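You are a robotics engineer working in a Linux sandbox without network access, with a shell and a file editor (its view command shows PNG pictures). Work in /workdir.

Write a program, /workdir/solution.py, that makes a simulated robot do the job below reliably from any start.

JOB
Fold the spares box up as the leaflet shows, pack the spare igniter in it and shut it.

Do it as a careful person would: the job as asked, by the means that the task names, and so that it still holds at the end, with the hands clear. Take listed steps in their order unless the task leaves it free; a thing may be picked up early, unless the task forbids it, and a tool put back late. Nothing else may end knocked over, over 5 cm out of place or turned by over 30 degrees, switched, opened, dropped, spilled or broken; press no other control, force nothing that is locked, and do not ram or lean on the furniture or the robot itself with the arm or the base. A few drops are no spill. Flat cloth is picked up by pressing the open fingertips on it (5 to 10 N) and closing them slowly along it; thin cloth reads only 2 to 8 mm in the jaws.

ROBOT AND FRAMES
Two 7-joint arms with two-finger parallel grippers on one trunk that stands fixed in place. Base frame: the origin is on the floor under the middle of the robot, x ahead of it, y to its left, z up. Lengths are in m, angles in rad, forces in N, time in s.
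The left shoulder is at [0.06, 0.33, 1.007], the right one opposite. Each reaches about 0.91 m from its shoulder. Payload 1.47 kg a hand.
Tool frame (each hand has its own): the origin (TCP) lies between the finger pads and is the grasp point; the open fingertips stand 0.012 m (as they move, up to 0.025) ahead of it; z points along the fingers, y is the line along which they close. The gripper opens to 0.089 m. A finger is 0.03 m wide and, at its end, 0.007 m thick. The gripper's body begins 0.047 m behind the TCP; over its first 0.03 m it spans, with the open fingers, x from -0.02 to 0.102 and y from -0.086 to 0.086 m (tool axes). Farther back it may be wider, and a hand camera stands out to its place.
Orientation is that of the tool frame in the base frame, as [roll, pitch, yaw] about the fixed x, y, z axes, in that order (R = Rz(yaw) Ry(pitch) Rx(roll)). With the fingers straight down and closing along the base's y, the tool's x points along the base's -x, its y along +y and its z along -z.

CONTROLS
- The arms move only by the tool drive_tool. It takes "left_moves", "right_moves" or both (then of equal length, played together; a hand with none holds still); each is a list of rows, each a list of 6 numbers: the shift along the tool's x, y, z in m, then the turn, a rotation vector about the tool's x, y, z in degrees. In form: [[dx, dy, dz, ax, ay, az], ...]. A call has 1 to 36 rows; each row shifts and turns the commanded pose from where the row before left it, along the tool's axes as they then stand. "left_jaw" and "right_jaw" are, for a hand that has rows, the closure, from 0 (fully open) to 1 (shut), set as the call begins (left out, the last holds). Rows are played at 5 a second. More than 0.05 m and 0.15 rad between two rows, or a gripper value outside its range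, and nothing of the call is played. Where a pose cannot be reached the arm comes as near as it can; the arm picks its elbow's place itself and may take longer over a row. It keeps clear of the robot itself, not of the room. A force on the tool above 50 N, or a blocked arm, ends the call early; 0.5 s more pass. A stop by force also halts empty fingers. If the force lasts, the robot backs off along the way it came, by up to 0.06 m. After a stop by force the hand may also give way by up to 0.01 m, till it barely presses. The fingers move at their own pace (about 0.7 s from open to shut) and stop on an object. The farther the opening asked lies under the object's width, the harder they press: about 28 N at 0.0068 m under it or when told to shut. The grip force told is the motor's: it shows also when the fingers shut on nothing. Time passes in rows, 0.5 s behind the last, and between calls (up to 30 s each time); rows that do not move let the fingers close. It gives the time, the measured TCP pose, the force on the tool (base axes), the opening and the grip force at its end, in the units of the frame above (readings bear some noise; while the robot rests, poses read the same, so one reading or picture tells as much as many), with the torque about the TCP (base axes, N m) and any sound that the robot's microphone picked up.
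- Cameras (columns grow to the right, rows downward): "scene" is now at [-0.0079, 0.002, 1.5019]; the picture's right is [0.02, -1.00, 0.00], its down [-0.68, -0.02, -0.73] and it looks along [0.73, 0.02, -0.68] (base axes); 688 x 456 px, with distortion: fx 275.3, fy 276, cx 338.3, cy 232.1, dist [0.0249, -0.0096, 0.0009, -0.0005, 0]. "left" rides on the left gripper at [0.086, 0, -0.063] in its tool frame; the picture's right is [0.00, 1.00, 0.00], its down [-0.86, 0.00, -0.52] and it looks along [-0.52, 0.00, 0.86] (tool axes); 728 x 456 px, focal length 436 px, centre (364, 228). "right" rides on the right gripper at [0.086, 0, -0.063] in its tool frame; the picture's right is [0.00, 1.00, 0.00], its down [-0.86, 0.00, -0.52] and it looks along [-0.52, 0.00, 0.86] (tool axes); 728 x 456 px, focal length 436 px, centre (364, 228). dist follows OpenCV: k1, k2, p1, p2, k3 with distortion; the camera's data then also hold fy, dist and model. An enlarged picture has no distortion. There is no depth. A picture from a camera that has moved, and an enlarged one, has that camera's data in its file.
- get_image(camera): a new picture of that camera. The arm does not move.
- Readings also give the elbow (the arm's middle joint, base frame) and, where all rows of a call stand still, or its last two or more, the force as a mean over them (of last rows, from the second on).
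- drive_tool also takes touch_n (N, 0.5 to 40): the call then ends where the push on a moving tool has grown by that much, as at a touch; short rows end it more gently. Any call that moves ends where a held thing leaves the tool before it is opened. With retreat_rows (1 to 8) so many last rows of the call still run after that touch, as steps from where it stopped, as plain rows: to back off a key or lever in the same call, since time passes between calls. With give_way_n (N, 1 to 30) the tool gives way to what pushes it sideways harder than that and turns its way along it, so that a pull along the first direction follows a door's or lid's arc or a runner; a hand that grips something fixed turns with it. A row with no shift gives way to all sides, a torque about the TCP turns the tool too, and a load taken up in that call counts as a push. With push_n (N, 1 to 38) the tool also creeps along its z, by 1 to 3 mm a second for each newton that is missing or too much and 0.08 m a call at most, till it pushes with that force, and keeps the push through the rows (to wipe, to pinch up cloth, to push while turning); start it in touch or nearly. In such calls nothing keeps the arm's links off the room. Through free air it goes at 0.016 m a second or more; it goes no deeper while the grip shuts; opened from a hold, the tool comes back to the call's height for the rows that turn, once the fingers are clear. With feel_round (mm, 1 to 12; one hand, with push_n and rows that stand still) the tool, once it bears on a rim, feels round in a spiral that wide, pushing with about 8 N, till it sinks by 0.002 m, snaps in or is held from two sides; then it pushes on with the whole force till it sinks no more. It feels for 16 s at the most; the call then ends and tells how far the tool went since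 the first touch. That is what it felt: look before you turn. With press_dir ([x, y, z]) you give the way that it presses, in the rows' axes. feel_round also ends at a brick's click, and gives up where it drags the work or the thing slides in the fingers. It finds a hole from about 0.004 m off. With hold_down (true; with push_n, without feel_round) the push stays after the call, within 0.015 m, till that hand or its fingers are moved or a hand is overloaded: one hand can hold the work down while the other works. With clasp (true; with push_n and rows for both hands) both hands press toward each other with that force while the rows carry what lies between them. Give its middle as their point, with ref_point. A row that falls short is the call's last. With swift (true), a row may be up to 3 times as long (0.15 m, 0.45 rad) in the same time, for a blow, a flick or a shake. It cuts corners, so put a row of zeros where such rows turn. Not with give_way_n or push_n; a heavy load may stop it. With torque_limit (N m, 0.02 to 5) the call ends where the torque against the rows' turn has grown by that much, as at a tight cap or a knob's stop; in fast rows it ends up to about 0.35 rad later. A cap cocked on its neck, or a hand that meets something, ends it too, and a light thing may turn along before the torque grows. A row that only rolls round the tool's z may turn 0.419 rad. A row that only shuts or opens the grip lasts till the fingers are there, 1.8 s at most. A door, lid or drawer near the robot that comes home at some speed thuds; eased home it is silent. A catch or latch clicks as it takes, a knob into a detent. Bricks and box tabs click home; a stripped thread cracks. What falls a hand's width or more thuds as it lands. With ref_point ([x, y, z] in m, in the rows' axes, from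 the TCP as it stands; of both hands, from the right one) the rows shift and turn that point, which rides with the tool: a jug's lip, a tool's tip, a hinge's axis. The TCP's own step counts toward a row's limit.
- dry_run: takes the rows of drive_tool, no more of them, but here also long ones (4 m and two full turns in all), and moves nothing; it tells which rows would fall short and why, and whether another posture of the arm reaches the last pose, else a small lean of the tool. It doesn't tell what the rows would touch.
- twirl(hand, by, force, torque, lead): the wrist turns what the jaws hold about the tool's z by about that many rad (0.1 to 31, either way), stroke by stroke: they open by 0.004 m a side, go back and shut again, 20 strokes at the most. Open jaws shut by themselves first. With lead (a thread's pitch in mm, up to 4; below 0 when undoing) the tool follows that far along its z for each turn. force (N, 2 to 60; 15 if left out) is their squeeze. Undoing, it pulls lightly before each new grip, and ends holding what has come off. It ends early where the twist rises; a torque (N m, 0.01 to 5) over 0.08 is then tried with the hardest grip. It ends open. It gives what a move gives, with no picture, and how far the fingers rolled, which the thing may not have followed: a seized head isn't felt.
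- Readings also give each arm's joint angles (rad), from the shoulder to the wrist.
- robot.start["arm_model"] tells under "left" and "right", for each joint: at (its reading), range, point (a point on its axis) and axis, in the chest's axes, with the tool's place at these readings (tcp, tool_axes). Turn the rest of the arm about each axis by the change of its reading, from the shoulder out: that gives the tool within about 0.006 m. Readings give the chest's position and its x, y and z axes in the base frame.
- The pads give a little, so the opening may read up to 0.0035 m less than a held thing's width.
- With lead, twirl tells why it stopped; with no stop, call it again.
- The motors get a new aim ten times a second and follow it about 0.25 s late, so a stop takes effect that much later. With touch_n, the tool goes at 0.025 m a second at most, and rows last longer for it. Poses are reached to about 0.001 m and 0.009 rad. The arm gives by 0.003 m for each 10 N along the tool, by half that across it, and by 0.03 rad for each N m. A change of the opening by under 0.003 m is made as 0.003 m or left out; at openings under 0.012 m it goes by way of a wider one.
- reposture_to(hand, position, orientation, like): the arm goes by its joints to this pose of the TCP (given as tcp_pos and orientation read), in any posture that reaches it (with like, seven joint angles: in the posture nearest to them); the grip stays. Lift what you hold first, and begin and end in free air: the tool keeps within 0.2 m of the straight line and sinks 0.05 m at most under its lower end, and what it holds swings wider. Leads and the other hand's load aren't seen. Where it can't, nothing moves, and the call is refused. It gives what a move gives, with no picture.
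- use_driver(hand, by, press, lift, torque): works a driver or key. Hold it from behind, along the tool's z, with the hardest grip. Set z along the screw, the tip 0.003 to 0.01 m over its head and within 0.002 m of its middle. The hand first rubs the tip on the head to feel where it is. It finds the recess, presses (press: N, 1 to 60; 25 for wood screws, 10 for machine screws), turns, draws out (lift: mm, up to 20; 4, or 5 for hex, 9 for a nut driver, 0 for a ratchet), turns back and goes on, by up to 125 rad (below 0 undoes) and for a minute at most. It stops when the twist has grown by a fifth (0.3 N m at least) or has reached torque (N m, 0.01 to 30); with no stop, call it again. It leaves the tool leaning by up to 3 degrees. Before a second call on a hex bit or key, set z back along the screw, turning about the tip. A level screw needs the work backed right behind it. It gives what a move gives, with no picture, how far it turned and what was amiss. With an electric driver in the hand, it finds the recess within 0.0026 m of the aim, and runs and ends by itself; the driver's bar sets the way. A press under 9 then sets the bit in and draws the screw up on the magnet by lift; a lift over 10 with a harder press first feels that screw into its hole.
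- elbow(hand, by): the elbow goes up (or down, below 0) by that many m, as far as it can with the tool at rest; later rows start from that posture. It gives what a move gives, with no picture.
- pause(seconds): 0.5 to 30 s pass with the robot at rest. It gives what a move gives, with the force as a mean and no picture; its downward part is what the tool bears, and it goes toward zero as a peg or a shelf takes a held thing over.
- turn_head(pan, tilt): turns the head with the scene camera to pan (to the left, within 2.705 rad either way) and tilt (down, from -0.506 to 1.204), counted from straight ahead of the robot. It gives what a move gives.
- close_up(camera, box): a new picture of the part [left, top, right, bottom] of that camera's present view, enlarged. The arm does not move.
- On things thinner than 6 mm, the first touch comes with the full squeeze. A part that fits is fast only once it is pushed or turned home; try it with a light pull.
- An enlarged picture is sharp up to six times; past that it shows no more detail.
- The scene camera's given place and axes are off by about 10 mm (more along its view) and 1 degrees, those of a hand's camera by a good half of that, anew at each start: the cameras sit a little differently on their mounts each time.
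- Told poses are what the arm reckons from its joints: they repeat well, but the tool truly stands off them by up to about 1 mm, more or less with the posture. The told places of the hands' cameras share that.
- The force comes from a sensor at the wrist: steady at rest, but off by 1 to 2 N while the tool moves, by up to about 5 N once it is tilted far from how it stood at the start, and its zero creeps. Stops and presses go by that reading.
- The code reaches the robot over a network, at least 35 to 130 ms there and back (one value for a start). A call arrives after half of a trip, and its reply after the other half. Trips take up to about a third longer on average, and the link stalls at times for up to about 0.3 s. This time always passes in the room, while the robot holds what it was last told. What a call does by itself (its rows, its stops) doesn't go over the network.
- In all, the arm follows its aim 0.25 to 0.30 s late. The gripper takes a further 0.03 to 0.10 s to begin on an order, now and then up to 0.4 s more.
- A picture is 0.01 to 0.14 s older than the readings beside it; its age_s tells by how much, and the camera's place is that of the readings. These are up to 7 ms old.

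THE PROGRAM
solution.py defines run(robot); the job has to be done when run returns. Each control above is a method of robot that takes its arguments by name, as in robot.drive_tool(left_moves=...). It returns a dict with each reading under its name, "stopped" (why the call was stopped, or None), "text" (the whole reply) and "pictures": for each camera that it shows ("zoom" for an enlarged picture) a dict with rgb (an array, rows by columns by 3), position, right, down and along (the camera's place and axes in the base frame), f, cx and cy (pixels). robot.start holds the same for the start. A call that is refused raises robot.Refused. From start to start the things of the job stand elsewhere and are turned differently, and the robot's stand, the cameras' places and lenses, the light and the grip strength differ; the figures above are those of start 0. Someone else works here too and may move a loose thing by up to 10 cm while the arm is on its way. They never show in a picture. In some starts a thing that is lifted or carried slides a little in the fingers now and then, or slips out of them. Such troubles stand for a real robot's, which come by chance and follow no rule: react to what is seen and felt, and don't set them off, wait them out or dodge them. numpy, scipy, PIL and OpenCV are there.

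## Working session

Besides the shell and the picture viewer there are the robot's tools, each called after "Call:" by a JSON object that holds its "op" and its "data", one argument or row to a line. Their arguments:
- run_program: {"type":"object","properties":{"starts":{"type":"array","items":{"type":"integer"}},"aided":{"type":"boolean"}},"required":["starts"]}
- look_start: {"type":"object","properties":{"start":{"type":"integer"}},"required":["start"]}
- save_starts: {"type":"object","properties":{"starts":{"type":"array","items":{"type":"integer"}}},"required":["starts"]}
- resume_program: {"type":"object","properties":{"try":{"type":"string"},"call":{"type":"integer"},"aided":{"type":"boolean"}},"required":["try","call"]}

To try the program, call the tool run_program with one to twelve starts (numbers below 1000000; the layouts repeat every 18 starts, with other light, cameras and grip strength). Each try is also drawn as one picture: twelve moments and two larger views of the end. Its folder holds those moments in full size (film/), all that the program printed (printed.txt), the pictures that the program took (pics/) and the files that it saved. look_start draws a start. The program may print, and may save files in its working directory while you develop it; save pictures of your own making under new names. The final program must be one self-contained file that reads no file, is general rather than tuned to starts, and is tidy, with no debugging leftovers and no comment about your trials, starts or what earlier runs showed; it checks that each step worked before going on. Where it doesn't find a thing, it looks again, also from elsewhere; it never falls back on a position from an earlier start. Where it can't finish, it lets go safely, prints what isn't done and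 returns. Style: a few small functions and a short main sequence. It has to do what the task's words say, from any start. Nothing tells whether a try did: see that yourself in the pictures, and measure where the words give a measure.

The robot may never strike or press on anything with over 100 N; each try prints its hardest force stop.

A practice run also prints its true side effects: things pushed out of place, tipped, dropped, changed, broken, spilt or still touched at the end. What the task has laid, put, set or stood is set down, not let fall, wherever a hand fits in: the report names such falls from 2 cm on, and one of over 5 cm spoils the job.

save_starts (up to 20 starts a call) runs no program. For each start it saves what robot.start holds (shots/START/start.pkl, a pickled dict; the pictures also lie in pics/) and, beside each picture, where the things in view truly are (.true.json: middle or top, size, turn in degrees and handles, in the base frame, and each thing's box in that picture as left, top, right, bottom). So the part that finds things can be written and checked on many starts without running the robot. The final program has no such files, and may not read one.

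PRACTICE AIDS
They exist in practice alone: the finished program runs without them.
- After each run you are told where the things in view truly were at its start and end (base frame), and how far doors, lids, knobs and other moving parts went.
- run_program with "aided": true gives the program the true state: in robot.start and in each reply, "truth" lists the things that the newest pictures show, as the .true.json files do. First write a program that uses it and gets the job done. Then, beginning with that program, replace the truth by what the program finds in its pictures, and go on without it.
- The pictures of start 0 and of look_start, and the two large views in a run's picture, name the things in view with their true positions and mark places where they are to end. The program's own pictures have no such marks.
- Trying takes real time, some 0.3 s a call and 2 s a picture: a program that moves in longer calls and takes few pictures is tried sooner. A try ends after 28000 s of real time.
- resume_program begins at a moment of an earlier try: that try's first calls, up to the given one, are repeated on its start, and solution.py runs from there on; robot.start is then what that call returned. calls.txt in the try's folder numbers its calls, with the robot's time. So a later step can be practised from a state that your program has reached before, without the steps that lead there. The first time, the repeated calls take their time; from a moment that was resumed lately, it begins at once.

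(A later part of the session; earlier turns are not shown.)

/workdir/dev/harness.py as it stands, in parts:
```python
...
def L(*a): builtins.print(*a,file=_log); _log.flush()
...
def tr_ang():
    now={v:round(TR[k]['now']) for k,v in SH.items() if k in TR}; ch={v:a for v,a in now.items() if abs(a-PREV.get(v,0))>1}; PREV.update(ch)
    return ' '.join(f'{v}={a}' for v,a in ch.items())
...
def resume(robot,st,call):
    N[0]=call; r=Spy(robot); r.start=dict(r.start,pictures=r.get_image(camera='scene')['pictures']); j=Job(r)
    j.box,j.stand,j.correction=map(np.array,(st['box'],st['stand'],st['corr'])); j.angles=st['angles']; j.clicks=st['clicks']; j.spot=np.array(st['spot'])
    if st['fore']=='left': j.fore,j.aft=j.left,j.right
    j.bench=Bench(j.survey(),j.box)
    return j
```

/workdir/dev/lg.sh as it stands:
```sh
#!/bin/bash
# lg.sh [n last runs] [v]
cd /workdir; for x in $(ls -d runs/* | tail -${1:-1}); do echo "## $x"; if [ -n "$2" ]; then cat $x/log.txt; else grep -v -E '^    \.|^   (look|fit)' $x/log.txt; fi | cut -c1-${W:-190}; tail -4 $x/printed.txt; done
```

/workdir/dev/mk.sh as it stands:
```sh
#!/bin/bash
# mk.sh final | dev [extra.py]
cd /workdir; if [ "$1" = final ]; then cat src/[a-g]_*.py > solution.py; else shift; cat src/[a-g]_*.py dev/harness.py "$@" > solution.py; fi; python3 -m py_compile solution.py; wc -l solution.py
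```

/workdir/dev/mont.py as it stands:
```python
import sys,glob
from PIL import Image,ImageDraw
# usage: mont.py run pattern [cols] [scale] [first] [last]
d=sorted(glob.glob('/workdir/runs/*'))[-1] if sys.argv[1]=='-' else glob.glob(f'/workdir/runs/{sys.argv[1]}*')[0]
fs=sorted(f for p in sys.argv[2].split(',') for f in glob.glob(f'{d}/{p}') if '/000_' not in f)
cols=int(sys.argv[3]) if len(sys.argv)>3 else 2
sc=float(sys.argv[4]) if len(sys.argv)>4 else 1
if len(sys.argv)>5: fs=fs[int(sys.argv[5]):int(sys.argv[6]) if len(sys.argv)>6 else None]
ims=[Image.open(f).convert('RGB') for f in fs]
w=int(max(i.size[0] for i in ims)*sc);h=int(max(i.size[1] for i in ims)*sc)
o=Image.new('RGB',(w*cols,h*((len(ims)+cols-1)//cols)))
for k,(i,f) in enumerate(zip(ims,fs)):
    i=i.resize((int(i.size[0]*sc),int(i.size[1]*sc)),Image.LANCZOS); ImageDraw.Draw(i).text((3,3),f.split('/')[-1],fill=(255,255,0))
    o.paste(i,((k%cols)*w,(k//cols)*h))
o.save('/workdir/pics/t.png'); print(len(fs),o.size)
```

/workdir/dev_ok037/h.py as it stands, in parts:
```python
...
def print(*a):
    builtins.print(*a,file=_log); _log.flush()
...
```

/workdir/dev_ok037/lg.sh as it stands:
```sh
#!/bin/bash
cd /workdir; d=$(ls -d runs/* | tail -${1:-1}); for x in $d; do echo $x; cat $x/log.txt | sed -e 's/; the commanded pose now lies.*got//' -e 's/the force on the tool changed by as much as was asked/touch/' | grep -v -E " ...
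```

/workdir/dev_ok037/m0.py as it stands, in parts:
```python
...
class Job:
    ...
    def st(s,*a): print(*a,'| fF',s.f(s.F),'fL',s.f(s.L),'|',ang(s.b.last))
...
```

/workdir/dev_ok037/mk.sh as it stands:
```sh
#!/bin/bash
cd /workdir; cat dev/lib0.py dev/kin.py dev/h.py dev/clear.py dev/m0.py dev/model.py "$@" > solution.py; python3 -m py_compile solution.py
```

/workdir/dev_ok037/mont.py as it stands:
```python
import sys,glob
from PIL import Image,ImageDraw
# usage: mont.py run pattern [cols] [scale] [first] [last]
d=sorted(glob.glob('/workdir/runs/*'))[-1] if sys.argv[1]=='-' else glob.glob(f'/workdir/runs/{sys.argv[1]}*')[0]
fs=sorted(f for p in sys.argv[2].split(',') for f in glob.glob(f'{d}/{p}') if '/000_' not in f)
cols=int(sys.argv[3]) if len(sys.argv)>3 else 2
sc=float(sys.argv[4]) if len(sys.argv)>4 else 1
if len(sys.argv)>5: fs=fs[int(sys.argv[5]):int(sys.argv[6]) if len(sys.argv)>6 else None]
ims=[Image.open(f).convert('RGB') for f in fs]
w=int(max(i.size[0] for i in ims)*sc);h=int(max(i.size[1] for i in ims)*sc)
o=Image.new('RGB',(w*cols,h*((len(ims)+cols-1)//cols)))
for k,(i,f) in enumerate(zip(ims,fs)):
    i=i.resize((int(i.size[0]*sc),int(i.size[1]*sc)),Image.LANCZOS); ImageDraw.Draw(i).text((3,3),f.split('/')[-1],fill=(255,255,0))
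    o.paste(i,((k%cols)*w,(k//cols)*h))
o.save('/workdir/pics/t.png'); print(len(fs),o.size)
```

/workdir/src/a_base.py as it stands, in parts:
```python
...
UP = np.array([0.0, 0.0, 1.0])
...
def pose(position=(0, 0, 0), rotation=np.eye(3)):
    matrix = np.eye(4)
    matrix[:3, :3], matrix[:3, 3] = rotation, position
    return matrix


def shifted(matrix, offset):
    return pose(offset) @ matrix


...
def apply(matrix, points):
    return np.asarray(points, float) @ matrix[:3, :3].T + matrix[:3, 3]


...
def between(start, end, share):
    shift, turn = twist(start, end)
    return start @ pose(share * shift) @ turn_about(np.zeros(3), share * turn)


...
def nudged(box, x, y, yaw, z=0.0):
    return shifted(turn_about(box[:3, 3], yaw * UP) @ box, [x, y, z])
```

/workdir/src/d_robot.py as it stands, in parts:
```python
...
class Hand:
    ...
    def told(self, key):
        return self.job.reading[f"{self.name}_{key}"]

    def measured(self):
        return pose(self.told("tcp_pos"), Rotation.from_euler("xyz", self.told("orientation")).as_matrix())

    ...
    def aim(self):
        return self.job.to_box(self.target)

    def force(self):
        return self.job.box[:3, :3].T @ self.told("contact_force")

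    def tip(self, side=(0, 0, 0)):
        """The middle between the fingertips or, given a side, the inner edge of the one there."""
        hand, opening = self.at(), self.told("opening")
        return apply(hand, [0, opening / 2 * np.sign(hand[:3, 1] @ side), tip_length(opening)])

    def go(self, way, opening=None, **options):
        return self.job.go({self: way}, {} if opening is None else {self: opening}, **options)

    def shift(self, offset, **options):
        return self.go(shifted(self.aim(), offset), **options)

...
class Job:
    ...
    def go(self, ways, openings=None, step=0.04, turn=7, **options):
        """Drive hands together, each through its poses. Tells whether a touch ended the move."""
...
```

```bash
cd /workdir && cat > dev/x.py <<'EOF'
def run(robot):
    j=resume(robot,ST,303); h=j.fore
    for k in range(5):
        top=h.aim(); L('tip',h.tip()*1000)
        r=h.shift(-0.035*UP,touch_n=4,step=0.005); L(r,j.reading['stopped'],h.tip()*1000)
        h.go(top)
EOF
cat > dev/st.sh <<'EOF'
#!/bin/bash
# st.sh run call -> dev/st.py with the last state at or before call
cd /workdir; python3 - "$1" "$2" <<'PY'
import ast,sys
S=[ast.literal_eval(l) for l in open(f'runs/{sys.argv[1]}/states.txt')]
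s=[x for x in S if x[0]<=int(sys.argv[2])][-1]; print(s[:2]); open('dev/st.py','w').write('ST=%r\nCALL=%s\n'%(s[2],sys.argv[2]))
PY
EOF
chmod +x dev/st.sh; dev/st.sh 041_start11 303; dev/mk.sh dev dev/st.py dev/x.py; grep -n "" runs/041_start11/calls.txt | sed -n 301,305p; python3 dev/mont.py 041_start4 'pics/03*_zoom.png' 3 0.7
```

```text
(295, 'fold_wings_and_flap()')
1296 solution.py
301:301 666.9 s drive_tool
302:302 667.1 s close_up
303:303 669.4 s drive_tool
304:304 671.7 s drive_tool
305:305 673.2 s drive_tool
3 (1443, 316)
```

Call:
{"op": "resume_program", "data": {
  "try": "041_start11",
  "call": 303,
  "aided": true
}}

```text
start 11: the program ran to its end; ended at 685 s after 12 calls; force stops 0; side effects: spare igniter was let fall 4 cm into its place; picture: runs/042_start11/film.png
truly, at the start (base frame, m): spares box middle [0.449, 0.187, 0.741], turned 171.0 degrees; spare igniter middle [0.648, -0.221, 0.756], turned -129.0 degrees; spares box inside top [0.449, 0.185, 0.743], turned 171.0 degrees; spares box left front ear middle [0.573, 0.26, 0.741], turned to -0.0 degrees (shut 90.0, open 0.0); spares box inner wall middle [0.473, 0.33, 0.741], turned to -0.0 degrees (shut 90.0, open 0.0); spares box wall top middle [0.468, 0.304, 0.741], turned to -0.0 degrees (shut 90.0, open 0.0); spares box front wall middle [0.464, 0.277, 0.741], turned to -0.0 degrees (shut 90.0, open 0.0); spares box left side middle [0.558, 0.169, 0.741], turned to -0.0 degrees (shut 90.0, open 0.0); leaflet middle [0.752, 0.132, 0.873], turned -108.0 degrees; spares box right front ear middle [0.355, 0.296, 0.741], turned to -0.0 degrees (shut 90.0, open 0.0); spares box left back ear middle [0.544, 0.08, 0.741], turned to 0.0 degrees (shut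 90.0, open 0.0); spares box right side middle [0.34, 0.205, 0.741], turned to -0.0 degrees (shut 90.0, open 0.0); spares box back wall middle [0.434, 0.097, 0.741], turned to -0.0 degrees (shut 90.0, open 0.0); spares box right back ear middle [0.326, 0.116, 0.741], turned to 0.0 degrees (shut 90.0, open 0.0); spares box left lid wing middle [0.519, -0.006, 0.741], turned to 0.0 degrees (shut 90.0, open 0.0); spares box lid middle [0.421, 0.013, 0.741], turned to -0.0 degrees (shut 90.0, open 0.0)
truly, at the end (base frame, m): spares box middle [0.424, -0.093, 0.741], turned -179.0 degrees; spares box inside top [0.424, -0.094, 0.743], turned -179.0 degrees; spares box lid flap middle [0.427, -0.283, 0.877], turned to 54.4 degrees (shut 90.0, open 0.0); leaflet middle [0.837, 0.526, 0.873], turned -132.0 degrees; spares box right lid wing middle [0.345, -0.231, 0.831], turned to 93.7 degrees (shut 90.0, open 0.0); spares box lid middle [0.426, -0.24, 0.816], turned to 0.6 degrees (shut 90.0, open 0.0); spares box left lid wing middle [0.507, -0.229, 0.831], turned to 92.2 degrees (shut 90.0, open 0.0); spares box back wall middle [0.425, -0.177, 0.758], turned to 42.2 degrees (shut 90.0, open 0.0); spares box right back ear middle [0.365, -0.158, 0.766], turned to 86.0 degrees (shut 90.0, open 0.0); spares box left back ear middle [0.485, -0.157, 0.766], turned to 85.2 degrees (shut 90.0, open 0.0); spares box right side middle [0.337, -0.094, 0.766], turned to 88.8 degrees (shut 90.0, open 0.0)
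truly, parts that move: spares box left front ear turns from 90 (shut) to 0 (open) degrees: -0 at the start, -12.5 to 142.9 on the way, 89.6 at the end; spares box inner wall turns from 90 (shut) to 0 (open) degrees: -0 at the start, -0 to 109 on the way, 97.6 at the end; spares box wall top turns from 90 (shut) to 0 (open) degrees: -0 at the start, -0.1 to 89.3 on the way, 81.5 at the end; spares box front wall turns from 90 (shut) to 0 (open) degrees: -0 at the start, -0 to 90.6 on the way, 89.5 at the end; spares box left side turns from 90 (shut) to 0 (open) degrees: -0 at the start, -0 to 140.5 on the way, 88.8 at the end; spares box right front ear turns from 90 (shut) to 0 (open) degrees: -0 at the start, -10.7 to 145.7 on the way, 89.6 at the end; spares box left back ear turns from 90 (shut) to 0 (open) degrees: 0 at the start, -12.5 to 143.4 on the way, 85.2 at the end; spares box right side turns from 90 (shut) to 0 (open) degrees: -0 at the start, -0 to 139.7 on the way, 88.8 at the end
```

```bash
cd /workdir && dev/lg.sh 1 v | grep -v "^    \." | cut -c1-250
```

```text
## runs/042_start11
tip [ 157.6 -503.5   49.3]
True stopped in row 7 (left hand): the force on the tool changed by as much as was asked; the commanded pose now lies on the row's line, as far along as the tool got [ 157.8 -503.    26. ]
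tip [ 157.3 -504.2   49.7]
True stopped in row 7 (left hand): the force on the tool changed by as much as was asked; the commanded pose now lies on the row's line, as far along as the tool got [ 157.9 -504.1   20.4]
tip [ 156.7 -503.7   50.2]
False None [ 157.1 -503.7   15.1]
tip [ 156.8 -502.9   49.2]
False None [ 157.4 -504.1   14.9]
tip [ 156.9 -503.3   49.2]
False None [ 157.5 -503.8   14.8]
```

```bash
cd /workdir && sed -n '/== feel_level/,/== park/p' runs/041_start11/log.txt | cut -c1-100; ls runs/041_start11/pics | grep png | sed -n '9,18p;44,60p' | tr '\n' ' '
```

```text
== feel_level call 23 t 47 err [-1.4  1.5 -0.2] -0.5 [448.6 188.5 740.6] q
   igniter 25 [ 646.9 -222.9] err [-1.1 -1.9] 0
    . 26 pick_igniter:760 F [-0.  -0.1  0. ] A [ 0.   0.  -0.1] o 88.9 71.2  | [-0.7 -0.5  0.3  2.4 
   igniter 27 [ 646.8 -223.1] err [-1.2 -2.1] 1
    . 28 pick_igniter:765 F [-0.2  0.2 -0.1] A [-0.  -0.2  0.6] o 88.9 71.2  | [-0.7 -0.5  0.3  2.4 
    . 29 pick_igniter:766 F [ 0.1 -0.1  0.2] A [-0.1  0.   0. ] o 88.9 71.2  | [-0.7 -0.5  0.3  2.4 
    . 30 grip<pick_igniter:766 F [ 0.2 -0.1  0. ] A [-0.1  0.   0.2] o 88.9 43.9  | [-0.7 -0.5  0.3 
    . 31 grip<pick_igniter:766 F [ 0.2 -0.1  0.1] A [-0.  -0.1  0. ] o 88.9 43.9  | [-0.7 -0.5  0.3 
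   pick_igniter None
    . 32 carry_igniter:772 F [-0.  -0.2 -0.1] A [-0.3 -0.1 -1.1] o 88.9 43.9  | [-0.7 -0.5  0.3  2.4
    . 33 shift<touch:467 F [0.1 0.1 0.4] A [ 0.1 -0.2 -0.4] o 88.9 43.9  | [-0.7 -0.5  0.3  2.4  0.1
    . 34 grip<carry_igniter:778 F [ 0.1 -0.   0.3] A [-0.1 -0.2  0.1] o 88.9 58.5  | [-0.7 -0.5  0.3
    . 35 shift<carry_igniter:779 F [ 0.1 -0.2  0.2] A [-0.1  0.1 -0.2] o 88.9 58.5  | [-0.7 -0.5  0.
   carry_igniter 0.006623505650133761
    . 36 go_home:599 F [0.3 0.1 0.3] A [-0.2  0.1 -0.3] o 88.9 58.5  | [-0.7 -0.5  0.3  2.4  0.1  1.
    . 37 go_home:600 F [ 0.4  0.  -0.1] A [ 0.6 -0.5  0.3] o 88.9 58.5  | [-0.7 -0.5  0.3  2.3  0.1 
   igniter 38 [ 520.1 -160.7] err [-2.9 -0.7] 0
    . 39 pick_igniter:760 F [0.2 0.2 0.1] A [-0.1  0.  -0.1] o 70.7 58.5  | [ 0.4  1.   0.8  1.1 -0.
   igniter 40 [ 520.  -160.7] err [-3.  -0.7] 0
    . 41 pick_igniter:765 F [ 0.4 -0.2  0.4] A [-0.1  0.1  0.1] o 70.7 58.5  | [ 0.4  1.   0.7  1.2 
    . 42 pick_igniter:766 F [-0.1 -0.4  1. ] A [-0.  -0.1  0. ] o 71.2 58.5  | [ 0.4  1.   0.7  1.2 
  !!TROUBLE 42 pick_igniter the fingers did not get round the igniter
    . 43 let_go:815 F [ 0.1 -0.  -0.1] A [-0.2 -0.2 -0.1] o 70.7 58.5  | [ 0.4  1.   0.7  1.2 -0.6  
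    . 44 leave:595 F [0.2 0.1 0.1] A [-0.2 -0.1  0. ] o 70.7 58.5  | [-0.7  0.5  0.9  1.9 -0.4  1.  
    . 45 go_home:599 F [ 0.4 -0.2 -0.2] A [-0.2 -0.1  0.1] o 70.7 58.5  | [-0.7  0.4  1.   1.8 -0.3 
    . 46 go_home:600 F [0.4 0.1 0.4] A [0.  0.  0.3] o 70.7 58.5  | [-1.  -0.6  0.5  2.3  0.3  1.3 -
   igniter 48 [ 568.2 -104.3] err [-1.8 -0.3] 1
    . 49 pick_igniter:760 F [-0.2  0.   0.2] A [-0.5 -0.  -0.3] o 70.7 58.5  | [-1.9 -1.   2.2  1.1 
  !!POSTURE 49 pick_igniter:760 fore [-1.9 -1.   2.2  1.1  0.8  1.4  0.4]
   igniter 50 [ 566.6 -104.8] err [-3.4 -0.8] -1
    . 51 pick_igniter:765 F [ 0.1 -0.   0.4] A [-0.1  0.   0.1] o 70.7 58.5  | [-1.9 -1.1  2.3  1.2 
    . 52 pick_igniter:766 F [ 0.1 -0.3  0.2] A [-0.2 -0.1  0. ] o 70.7 58.5  | [-1.9 -1.1  2.3  1.2 
    . 53 grip<pick_igniter:766 F [ 0.2 -0.1  0.5] A [-0.3 -0.1  0.1] o 43.9 58.5  | [-1.9 -1.1  2.3 
    . 54 grip<pick_igniter:766 F [ 0.3 -0.5  0.4] A [-0.2  0.   0.1] o 43.9 58.5  | [-1.9 -1.1  2.3 
   pick_igniter None
    . 55 carry_igniter:772 F [-1.6  1.2 -1.4] A [-0.2 -0.1  0.1] o 43.9 58.5  | [-2.4 -0.7  2.1  2. 
    . 56 shift<touch:467 F [-3.   1.  -0.1] A [-0.2 -0.1  0.1] o 43.9 58.5  | [-2.4 -0.7  2.1  2.   
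    . 57 grip<carry_igniter:778 F [-0.2 -0.5  0.8] A [-0.1 -0.2  0. ] o 58.5 58.5  | [-2.4 -0.7  2.1
    . 58 shift<carry_igniter:779 F [ 0.6 -0.2  0.4] A [-0.1  0.  -0.1] o 58.5 58.5  | [-2.2 -0.6  1.
   carry_igniter 0.04352357866760312
    . 59 go_home:599 F [ 0.3 -0.7 -0.1] A [ 0.1 -0.2  0. ] o 58.5 58.5  | [-2.2 -0.5  1.8  1.8  0.6 
    . 60 go_home:600 F [ 0.1 -0.1  0.3] A [-0.1  0.4 -0.1] o 58.5 58.5  | [-1.4 -0.7  0.7  2.3  0.5 
   igniter 61 [576.1 412. ] err [-1.9  1. ] 0
== park_igniter call 61 t 113 err [-1.4  1.5 -0.2] -0.5 [448.6 188.5 740.6] q
020_zoom.png 023_zoom.png 031_zoom.png 032_zoom.png 034_zoom.png 049_zoom.png 051_zoom.png 060_zoom.png 061_zoom.png 064_zoom.png 343_zoom.png 344_zoom.png 347_zoom.png 349_zoom.png 354_zoom.png 355_zoom.png 357_zoom.png 358_zoom.png 361_zoom.png 363_zoom.png 368_zoom.png 369_zoom.png 371_zoom.png 377_zoom.png 383_zoom.png 385_zoom.png 387_zoom.png 
```

View /workdir/runs/042_start11/film.png

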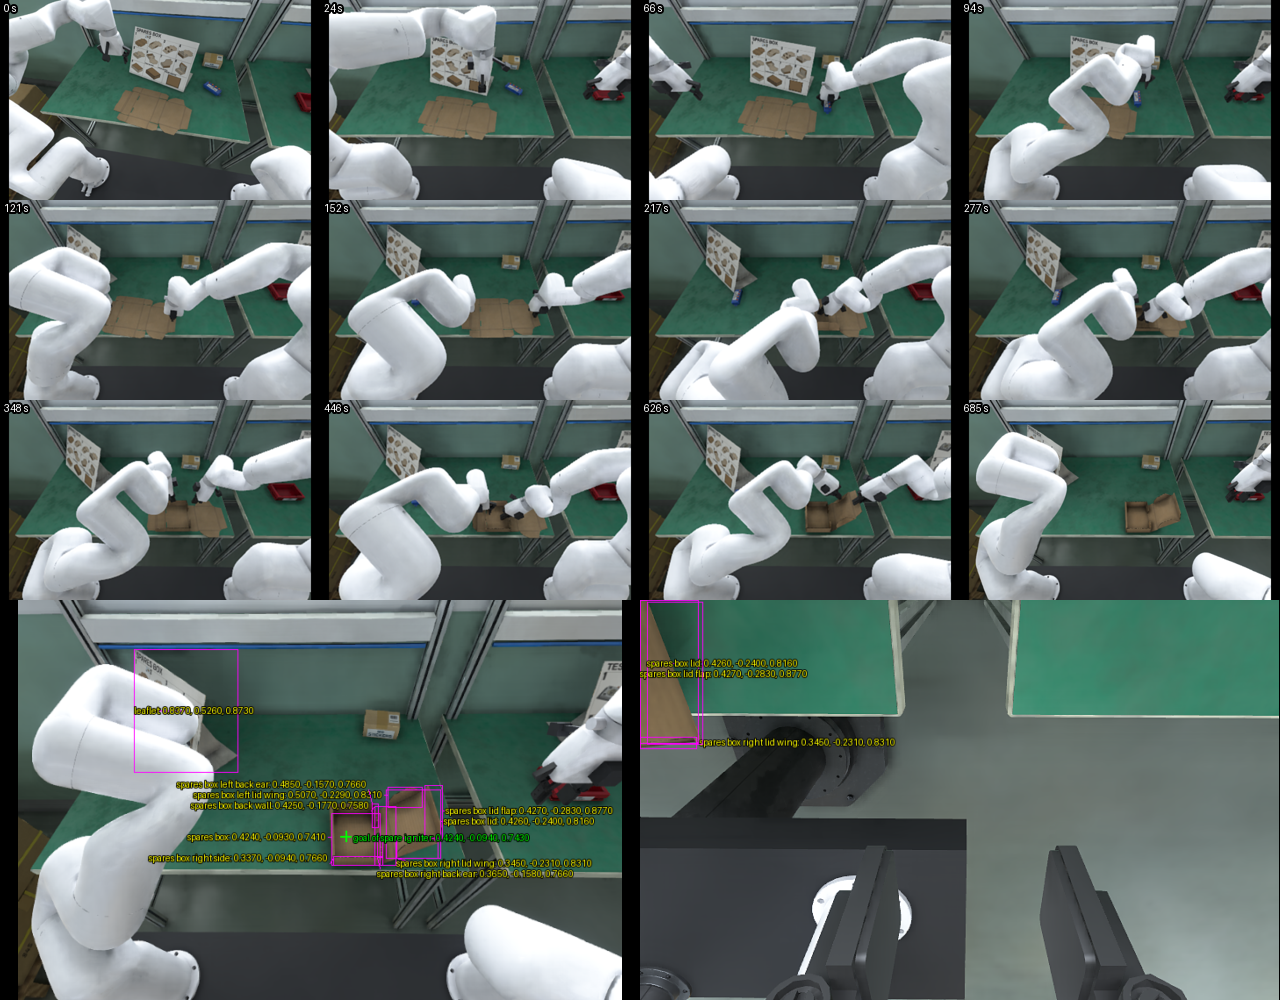

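```bash
cd /workdir && cat > dev/x.py <<'EOF'
def run(robot):
    j=resume(robot,ST,CALL)
    for h in j.hands: h.target=shifted(h.measured(),-0.0045*UP)
    base={h:h.aim() for h in j.hands}
    for share in np.linspace(0,1.05,13)[1:]:
        m=np.linalg.inv(j.box)@between(j.box,j.stand,share)
        j.go({h:m@base[h] for h in j.hands},step=0.008,turn=3)
        b=TR['spares box']; B=nudged(pose(np.r_[b['centre'][:2],j.box[2,3]]),0,0,b['yaw'])
        L('%.2f'%share,*[x for h in (j.fore,j.aft) for x in (h.force(),apply(np.linalg.inv(B)@j.box,h.tip())*1000)],tr_ang())
EOF
dev/st.sh 041_start4 58; dev/mk.sh dev dev/st.py dev/x.py
```

```text
(47, 'park_igniter')
1299 solution.py
```

Call:
{"op": "resume_program", "data": {
  "try": "041_start4",
  "call": 58,
  "aided": true
}}

```text
start 4: the program ran to its end; ended at 122 s after 14 calls; force stops 0; side effects: spares lid is still touched; picture: runs/043_start4/film.png
truly, at the start (base frame, m): spares box middle [0.537, 0.276, 0.741], turned -21.0 degrees; spare igniter middle [0.544, -0.068, 0.756], turned 88.0 degrees; spares box inside top [0.537, 0.278, 0.743], turned -21.0 degrees; spares box left back ear middle [0.465, 0.4, 0.741], turned to 0.0 degrees (shut 90.0, open 0.0); spares box left lid wing middle [0.507, 0.479, 0.741], turned to 0.0 degrees (shut 90.0, open 0.0); spares box left side middle [0.433, 0.315, 0.741], turned to 0.0 degrees (shut 90.0, open 0.0); spares box lid middle [0.599, 0.441, 0.741], turned to -0.0 degrees (shut 90.0, open 0.0); spares box back wall middle [0.569, 0.361, 0.741], turned to -0.0 degrees (shut 90.0, open 0.0); spares box lid flap middle [0.628, 0.517, 0.741], turned to 0.0 degrees (shut 90.0, open 0.0); spares box left front ear middle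 [0.401, 0.229, 0.741], turned to -0.0 degrees (shut 90.0, open 0.0); spares box inner wall middle [0.485, 0.14, 0.741], turned to 0.0 degrees (shut 90.0, open 0.0); spares box right lid wing middle [0.694, 0.408, 0.741], turned to 0.0 degrees (shut 90.0, open 0.0); spares box wall top middle [0.495, 0.166, 0.741], turned to -0.0 degrees (shut 90.0, open 0.0); spares box right front ear middle [0.607, 0.15, 0.741], turned to -0.0 degrees (shut 90.0, open 0.0); spares box right back ear middle [0.672, 0.321, 0.741], turned to 0.0 degrees (shut 90.0, open 0.0); spares box front wall middle [0.505, 0.191, 0.741], turned to -0.0 degrees (shut 90.0, open 0.0)
truly, at the end (base frame, m): spares box middle [0.491, 0.083, 0.742], turned -2.0 degrees; spare igniter middle [0.489, -0.25, 0.756], turned 0.0 degrees; spares box inside top [0.491, 0.085, 0.743], turned -2.0 degrees; spares box lid middle [0.497, 0.259, 0.741], turned to 0.0 degrees (shut 90.0, open 0.0); spares box inner wall middle [0.485, -0.062, 0.742], turned to -0.0 degrees (shut 90.0, open 0.0); spares box lid flap middle [0.5, 0.34, 0.742], turned to 0.1 degrees (shut 90.0, open 0.0); spares box wall top middle [0.486, -0.035, 0.742], turned to -0.0 degrees (shut 90.0, open 0.0); spares box left lid wing middle [0.397, 0.266, 0.742], turned to 0.2 degrees (shut 90.0, open 0.0); spares box front wall middle [0.487, -0.008, 0.742], turned to 0.0 degrees (shut 90.0, open 0.0); spares box back wall middle [0.494, 0.174, 0.741], turned to -0.0 degrees (shut 90.0, open 0.0); spares box right lid wing middle [0.597, 0.258, 0.742], turned to 0.3 degrees (shut 90.0, open 0.0); spares box left front ear middle [0.377, -0.005, 0.742], turned to 0.1 degrees (shut 90.0, open 0.0); spares box left back ear middle [0.384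, 0.177, 0.742], turned to 0.1 degrees (shut 90.0, open 0.0); spares box right front ear middle [0.598, -0.013, 0.742], turned to 0.0 degrees (shut 90.0, open 0.0); spares box right back ear middle [0.604, 0.169, 0.742], turned to 0.0 degrees (shut 90.0, open 0.0); spares box left side middle [0.38, 0.087, 0.742], turned to 0.1 degrees (shut 90.0, open 0.0)
truly, parts that move: spares box left back ear turns from 90 (shut) to 0 (open) degrees: 0 at the start, 0 to 0.2 on the way, 0.1 at the end; spares box left lid wing turns from 90 (shut) to 0 (open) degrees: 0 at the start, 0 to 0.2 on the way, 0.2 at the end; spares box left side turns from 90 (shut) to 0 (open) degrees: 0 at the start, 0 to 0.1 on the way, 0.1 at the end; spares box lid turns from 90 (shut) to 0 (open) degrees: -0 at the start, -0 to 0.1 on the way, 0 at the end; spares box back wall turns from 90 (shut) to 0 (open) degrees: -0 at the start, -0 to -0 on the way, -0 at the end; spares box lid flap turns from 90 (shut) to 0 (open) degrees: 0 at the start, 0 to 0.1 on the way, 0.1 at the end; spares box left front ear turns from 90 (shut) to 0 (open) degrees: -0 at the start, -0 to 0.1 on the way, 0.1 at the end; spares box inner wall turns from 90 (shut) to 0 (open) degrees: 0 at the start, 0 to 0.1 on the way, -0 at the end
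```

```bash
cd /workdir && dev/lg.sh 1 v | grep -v "^    \." | cut -c1-150
```

```text
## runs/043_start4
0.09 [-3.   1.3 10.1] [   2.6 -144.9    1.3] [1.1 3.4 7. ] [ -3.  256.9   1.8] 
0.18 [-2.1  1.1  9.4] [   1.7 -150.4    1.1] [0.  3.  8.3] [ -2.6 252.2   1.7] 
0.26 [-1.7  1.8  9.6] [   4.1 -156.5    1. ] [0.4 2.  8. ] [ -6.3 245.2   1.9] 
0.35 [-1.2  3.7  7.6] [   2.7 -161.     1. ] [-0.2  3.1  8.9] [ -6.2 240.6   2. ] 
0.44 [-1.2  3.2  8.4] [   4.7 -166.8    1.1] [0.7 3.5 8. ] [ -9.5 234.7   1.5] 
0.53 [-1.2  2.4  7.7] [   5.1 -172.1    0.5] [0.3 3.7 8. ] [-14.1 229.6   1.8] 
0.61 [-1.8  3.1  6.1] [   4.4 -177.2   -1.5] [1.1 3.7 9.1] [-13.3 225.7   1.6] 
0.70 [-1.9  3.1  6.5] [   2.6 -179.6   -1.8] [-0.3  3.9  9.4] [-13.4 222.7   1.7] 
0.79 [-1.6  3.2  6.5] [   4.1 -182.9   -1.5] [-0.2  3.8 10.3] [-17.8 219.2   1.7] 
0.88 [-1.8  3.2  7.4] [   0.7 -186.6   -1.5] [ 0.4  4.2 10.5] [-19.6 216.1   1.8] 
0.96 [-0.7  2.9  7.1] [  -1.5 -188.3   -1.7] [0.2 3.8 9.1] [-21.1 213.7   1.7] 
1.05 [-2.1  3.4  8.1] [  -4.2 -191.4   -1.5] [0.4 3.9 9.2] [-22.2 210.4   1.7] 
```

```bash
cd /workdir && cat > dev/x.py <<'EOF'
def run(robot):
    j=resume(robot,ST,CALL)
    for h in j.hands: h.target=shifted(h.measured(),-0.0048*UP)
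    base={h:h.aim() for h in j.hands}
    for a,b_ in ((0,0.6),(0.6,0.7),(0.7,0.8),(0.8,0.85),(0.85,0.9),(0.9,0.95),(0.95,1.0),(1,1.05)):
        ms=[np.linalg.inv(j.box)@between(j.box,j.stand,share) for share in np.linspace(a,b_,5 if a==0 else 2)[1:]]
        j.go({h:[m@base[h] for m in ms] for h in j.hands},step=0.008,turn=3)
        b=TR['spares box']; B=nudged(pose(np.r_[b['centre'][:2],j.box[2,3]]),0,0,b['yaw'])
        L('%.2f'%b_,*[x for h in (j.fore,j.aft) for x in (h.force(),apply(np.linalg.inv(B)@j.box,h.tip())*1000)],b['yaw'],j.fore.told('torque'),j.fore.told('joint angles'))
EOF
dev/st.sh 041_start2 49; dev/mk.sh dev dev/st.py dev/x.py
```

```text
(38, 'park_igniter')
1299 solution.py
```

Call:
{"op": "resume_program", "data": {
  "try": "041_start2",
  "call": 49,
  "aided": true
}}

```text
start 2: the program ran to its end; ended at 98 s after 10 calls; force stops 0; side effects: spares inner is still touched; spares flap is still touched; picture: runs/044_start2/film.png
truly, at the start (base frame, m): spares box middle [0.428, -0.006, 0.741], turned -55.0 degrees; spare igniter middle [0.444, -0.241, 0.756], turned -78.0 degrees; spares box inside top [0.43, -0.005, 0.743], turned -55.0 degrees; spares box left back ear middle [0.439, 0.136, 0.741], turned to 0.0 degrees (shut 90.0, open 0.0); spares box left lid wing middle [0.518, 0.178, 0.741], turned to 0.0 degrees (shut 90.0, open 0.0); spares box left side middle [0.365, 0.085, 0.741], turned to 0.0 degrees (shut 90.0, open 0.0); spares box back wall middle [0.503, 0.046, 0.741], turned to -0.0 degrees (shut 90.0, open 0.0); spares box lid middle [0.573, 0.094, 0.741], turned to -0.0 degrees (shut 90.0, open 0.0); spares box right front ear middle [0.415, -0.15, 0.741], turned to -0.0 degrees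 (shut 90.0, open 0.0); spares box left front ear middle [0.289, 0.032, 0.741], turned to -0.0 degrees (shut 90.0, open 0.0); spares box lid flap middle [0.639, 0.141, 0.741], turned to 0.0 degrees (shut 90.0, open 0.0); spares box right side middle [0.491, -0.097, 0.741], turned to 0.0 degrees (shut 90.0, open 0.0); spares box front wall middle [0.354, -0.058, 0.741], turned to -0.0 degrees (shut 90.0, open 0.0); spares box right back ear middle [0.565, -0.045, 0.741], turned to 0.0 degrees (shut 90.0, open 0.0); spares box right lid wing middle [0.632, 0.014, 0.741], turned to 0.0 degrees (shut 90.0, open 0.0); spares box inner wall middle [0.309, -0.089, 0.741], turned to -0.0 degrees (shut 90.0, open 0.0)
truly, at the end (base frame, m): spares box middle [0.387, 0.003, 0.742], turned -7.0 degrees; spare igniter middle [0.436, -0.301, 0.756], turned 180.0 degrees; spares box inside top [0.387, 0.005, 0.743], turned -7.0 degrees; spares box inner wall middle [0.37, -0.141, 0.741], turned to 0.2 degrees (shut 90.0, open 0.0); spares box wall top middle [0.373, -0.115, 0.741], turned to -0.2 degrees (shut 90.0, open 0.0); spares box lid flap middle [0.418, 0.258, 0.741], turned to 0.1 degrees (shut 90.0, open 0.0); spares box front wall middle [0.376, -0.087, 0.741], turned to -0.0 degrees (shut 90.0, open 0.0); spares box left lid wing middle [0.309, 0.193, 0.742], turned to 0.3 degrees (shut 90.0, open 0.0); spares box lid middle [0.408, 0.178, 0.741], turned to -0.0 degrees (shut 90.0, open 0.0); spares box right front ear middle [0.486, -0.102, 0.742], turned to 0.0 degrees (shut 90.0, open 0.0); spares box left front ear middle [0.266, -0.076, 0.742], turned to 0.0 degrees (shut 90.0, open 0.0); spares box right lid wing middle [0.507, 0.169, 0.742], turned to 0.1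 degrees (shut 90.0, open 0.0); spares box back wall middle [0.398, 0.093, 0.742], turned to 0.0 degrees (shut 90.0, open 0.0); spares box left back ear middle [0.288, 0.106, 0.742], turned to 0.0 degrees (shut 90.0, open 0.0); spares box right side middle [0.497, -0.01, 0.742], turned to 0.1 degrees (shut 90.0, open 0.0); spares box left side middle [0.277, 0.016, 0.742], turned to 0.0 degrees (shut 90.0, open 0.0)
truly, parts that move: spares box left back ear turns from 90 (shut) to 0 (open) degrees: 0 at the start, 0 to 0 on the way, 0 at the end; spares box left lid wing turns from 90 (shut) to 0 (open) degrees: 0 at the start, 0 to 0.3 on the way, 0.3 at the end; spares box left side turns from 90 (shut) to 0 (open) degrees: 0 at the start, 0 to 0 on the way, 0 at the end; spares box back wall turns from 90 (shut) to 0 (open) degrees: -0 at the start, -0 to -0 on the way, 0 at the end; spares box lid turns from 90 (shut) to 0 (open) degrees: -0 at the start, -0 to -0 on the way, -0 at the end; spares box right front ear turns from 90 (shut) to 0 (open) degrees: -0 at the start, -0 to -0 on the way, 0 at the end; spares box left front ear turns from 90 (shut) to 0 (open) degrees: -0 at the start, -0 to -0 on the way, 0 at the end; spares box lid flap turns from 90 (shut) to 0 (open) degrees: 0 at the start, 0 to 0.1 on the way, 0.1 at the end
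```

```bash
cd /workdir && dev/lg.sh 1 v | grep -v "^    \." | cut -c1-190
```

```text
## runs/044_start2
0.60 [-4.9 -0.4 11.4] [   9.8 -149.4    2. ] [ 4.1  3.1 11. ] [-35.8 249.9   2. ] -29.0 [0.07, 0.08, -0.07] [-0.08, 0.038, 0.661, 2.709, -0.052, 0.398, 1.014]
0.70 [-3.3 -3.4 15.2] [  11.4 -149.8    2.1] [ 3.9  3.6 12.1] [-38.5 249.5   1.7] -24.0 [0.04, 0.08, 0.07] [-0.098, 0.054, 0.651, 2.691, -0.075, 0.405, 0.906]
0.80 [-4.6 -3.  14.9] [  14.1 -150.1    1.8] [ 4.6  4.1 12.8] [-46.  248.2   1.7] -20.0 [0.07, 0.09, 0.03] [-0.113, 0.073, 0.641, 2.669, -0.103, 0.417, 0.81]
0.85 [-4.5 -4.  15.4] [  13.8 -150.4    1.8] [ 4.8  4.3 12.9] [-44.  248.5   1.7] -17.0 [0.05, 0.08, 0.02] [-0.122, 0.084, 0.639, 2.658, -0.11, 0.419, 0.756]
0.90 [-3.7 -4.8 16.8] [  14.7 -150.4    1.8] [ 3.7  5.3 14.3] [-48.1 248.3   1.6] -15.0 [0.03, 0.08, 0.08] [-0.131, 0.093, 0.637, 2.648, -0.12, 0.421, 0.709]
0.95 [-3.8 -4.8 16.1] [  14.4 -151.     1.8] [ 3.9  5.8 14.6] [-46.  248.4   1.8] -12.0 [0.02, 0.09, -0.03] [-0.138, 0.105, 0.634, 2.635, -0.134, 0.426, 0.665]
1.00 [-2.7 -4.2 15.4] [  15.9 -150.4    1.8] [ 3.4  5.7 15.4] [-49.2 247.7   1.6] -10.0 [0.07, 0.07, -0.04] [-0.145, 0.117, 0.632, 2.621, -0.147, 0.431, 0.616]
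1.05 [-2.  -5.8 16.6] [  15.  -150.9    1.8] [ 2.9  5.3 13.3] [-48.6 247.8   1.7] -7.0 [-0.01, 0.11, 0.03] [-0.148, 0.129, 0.63, 2.606, -0.168, 0.438, 0.576]
```

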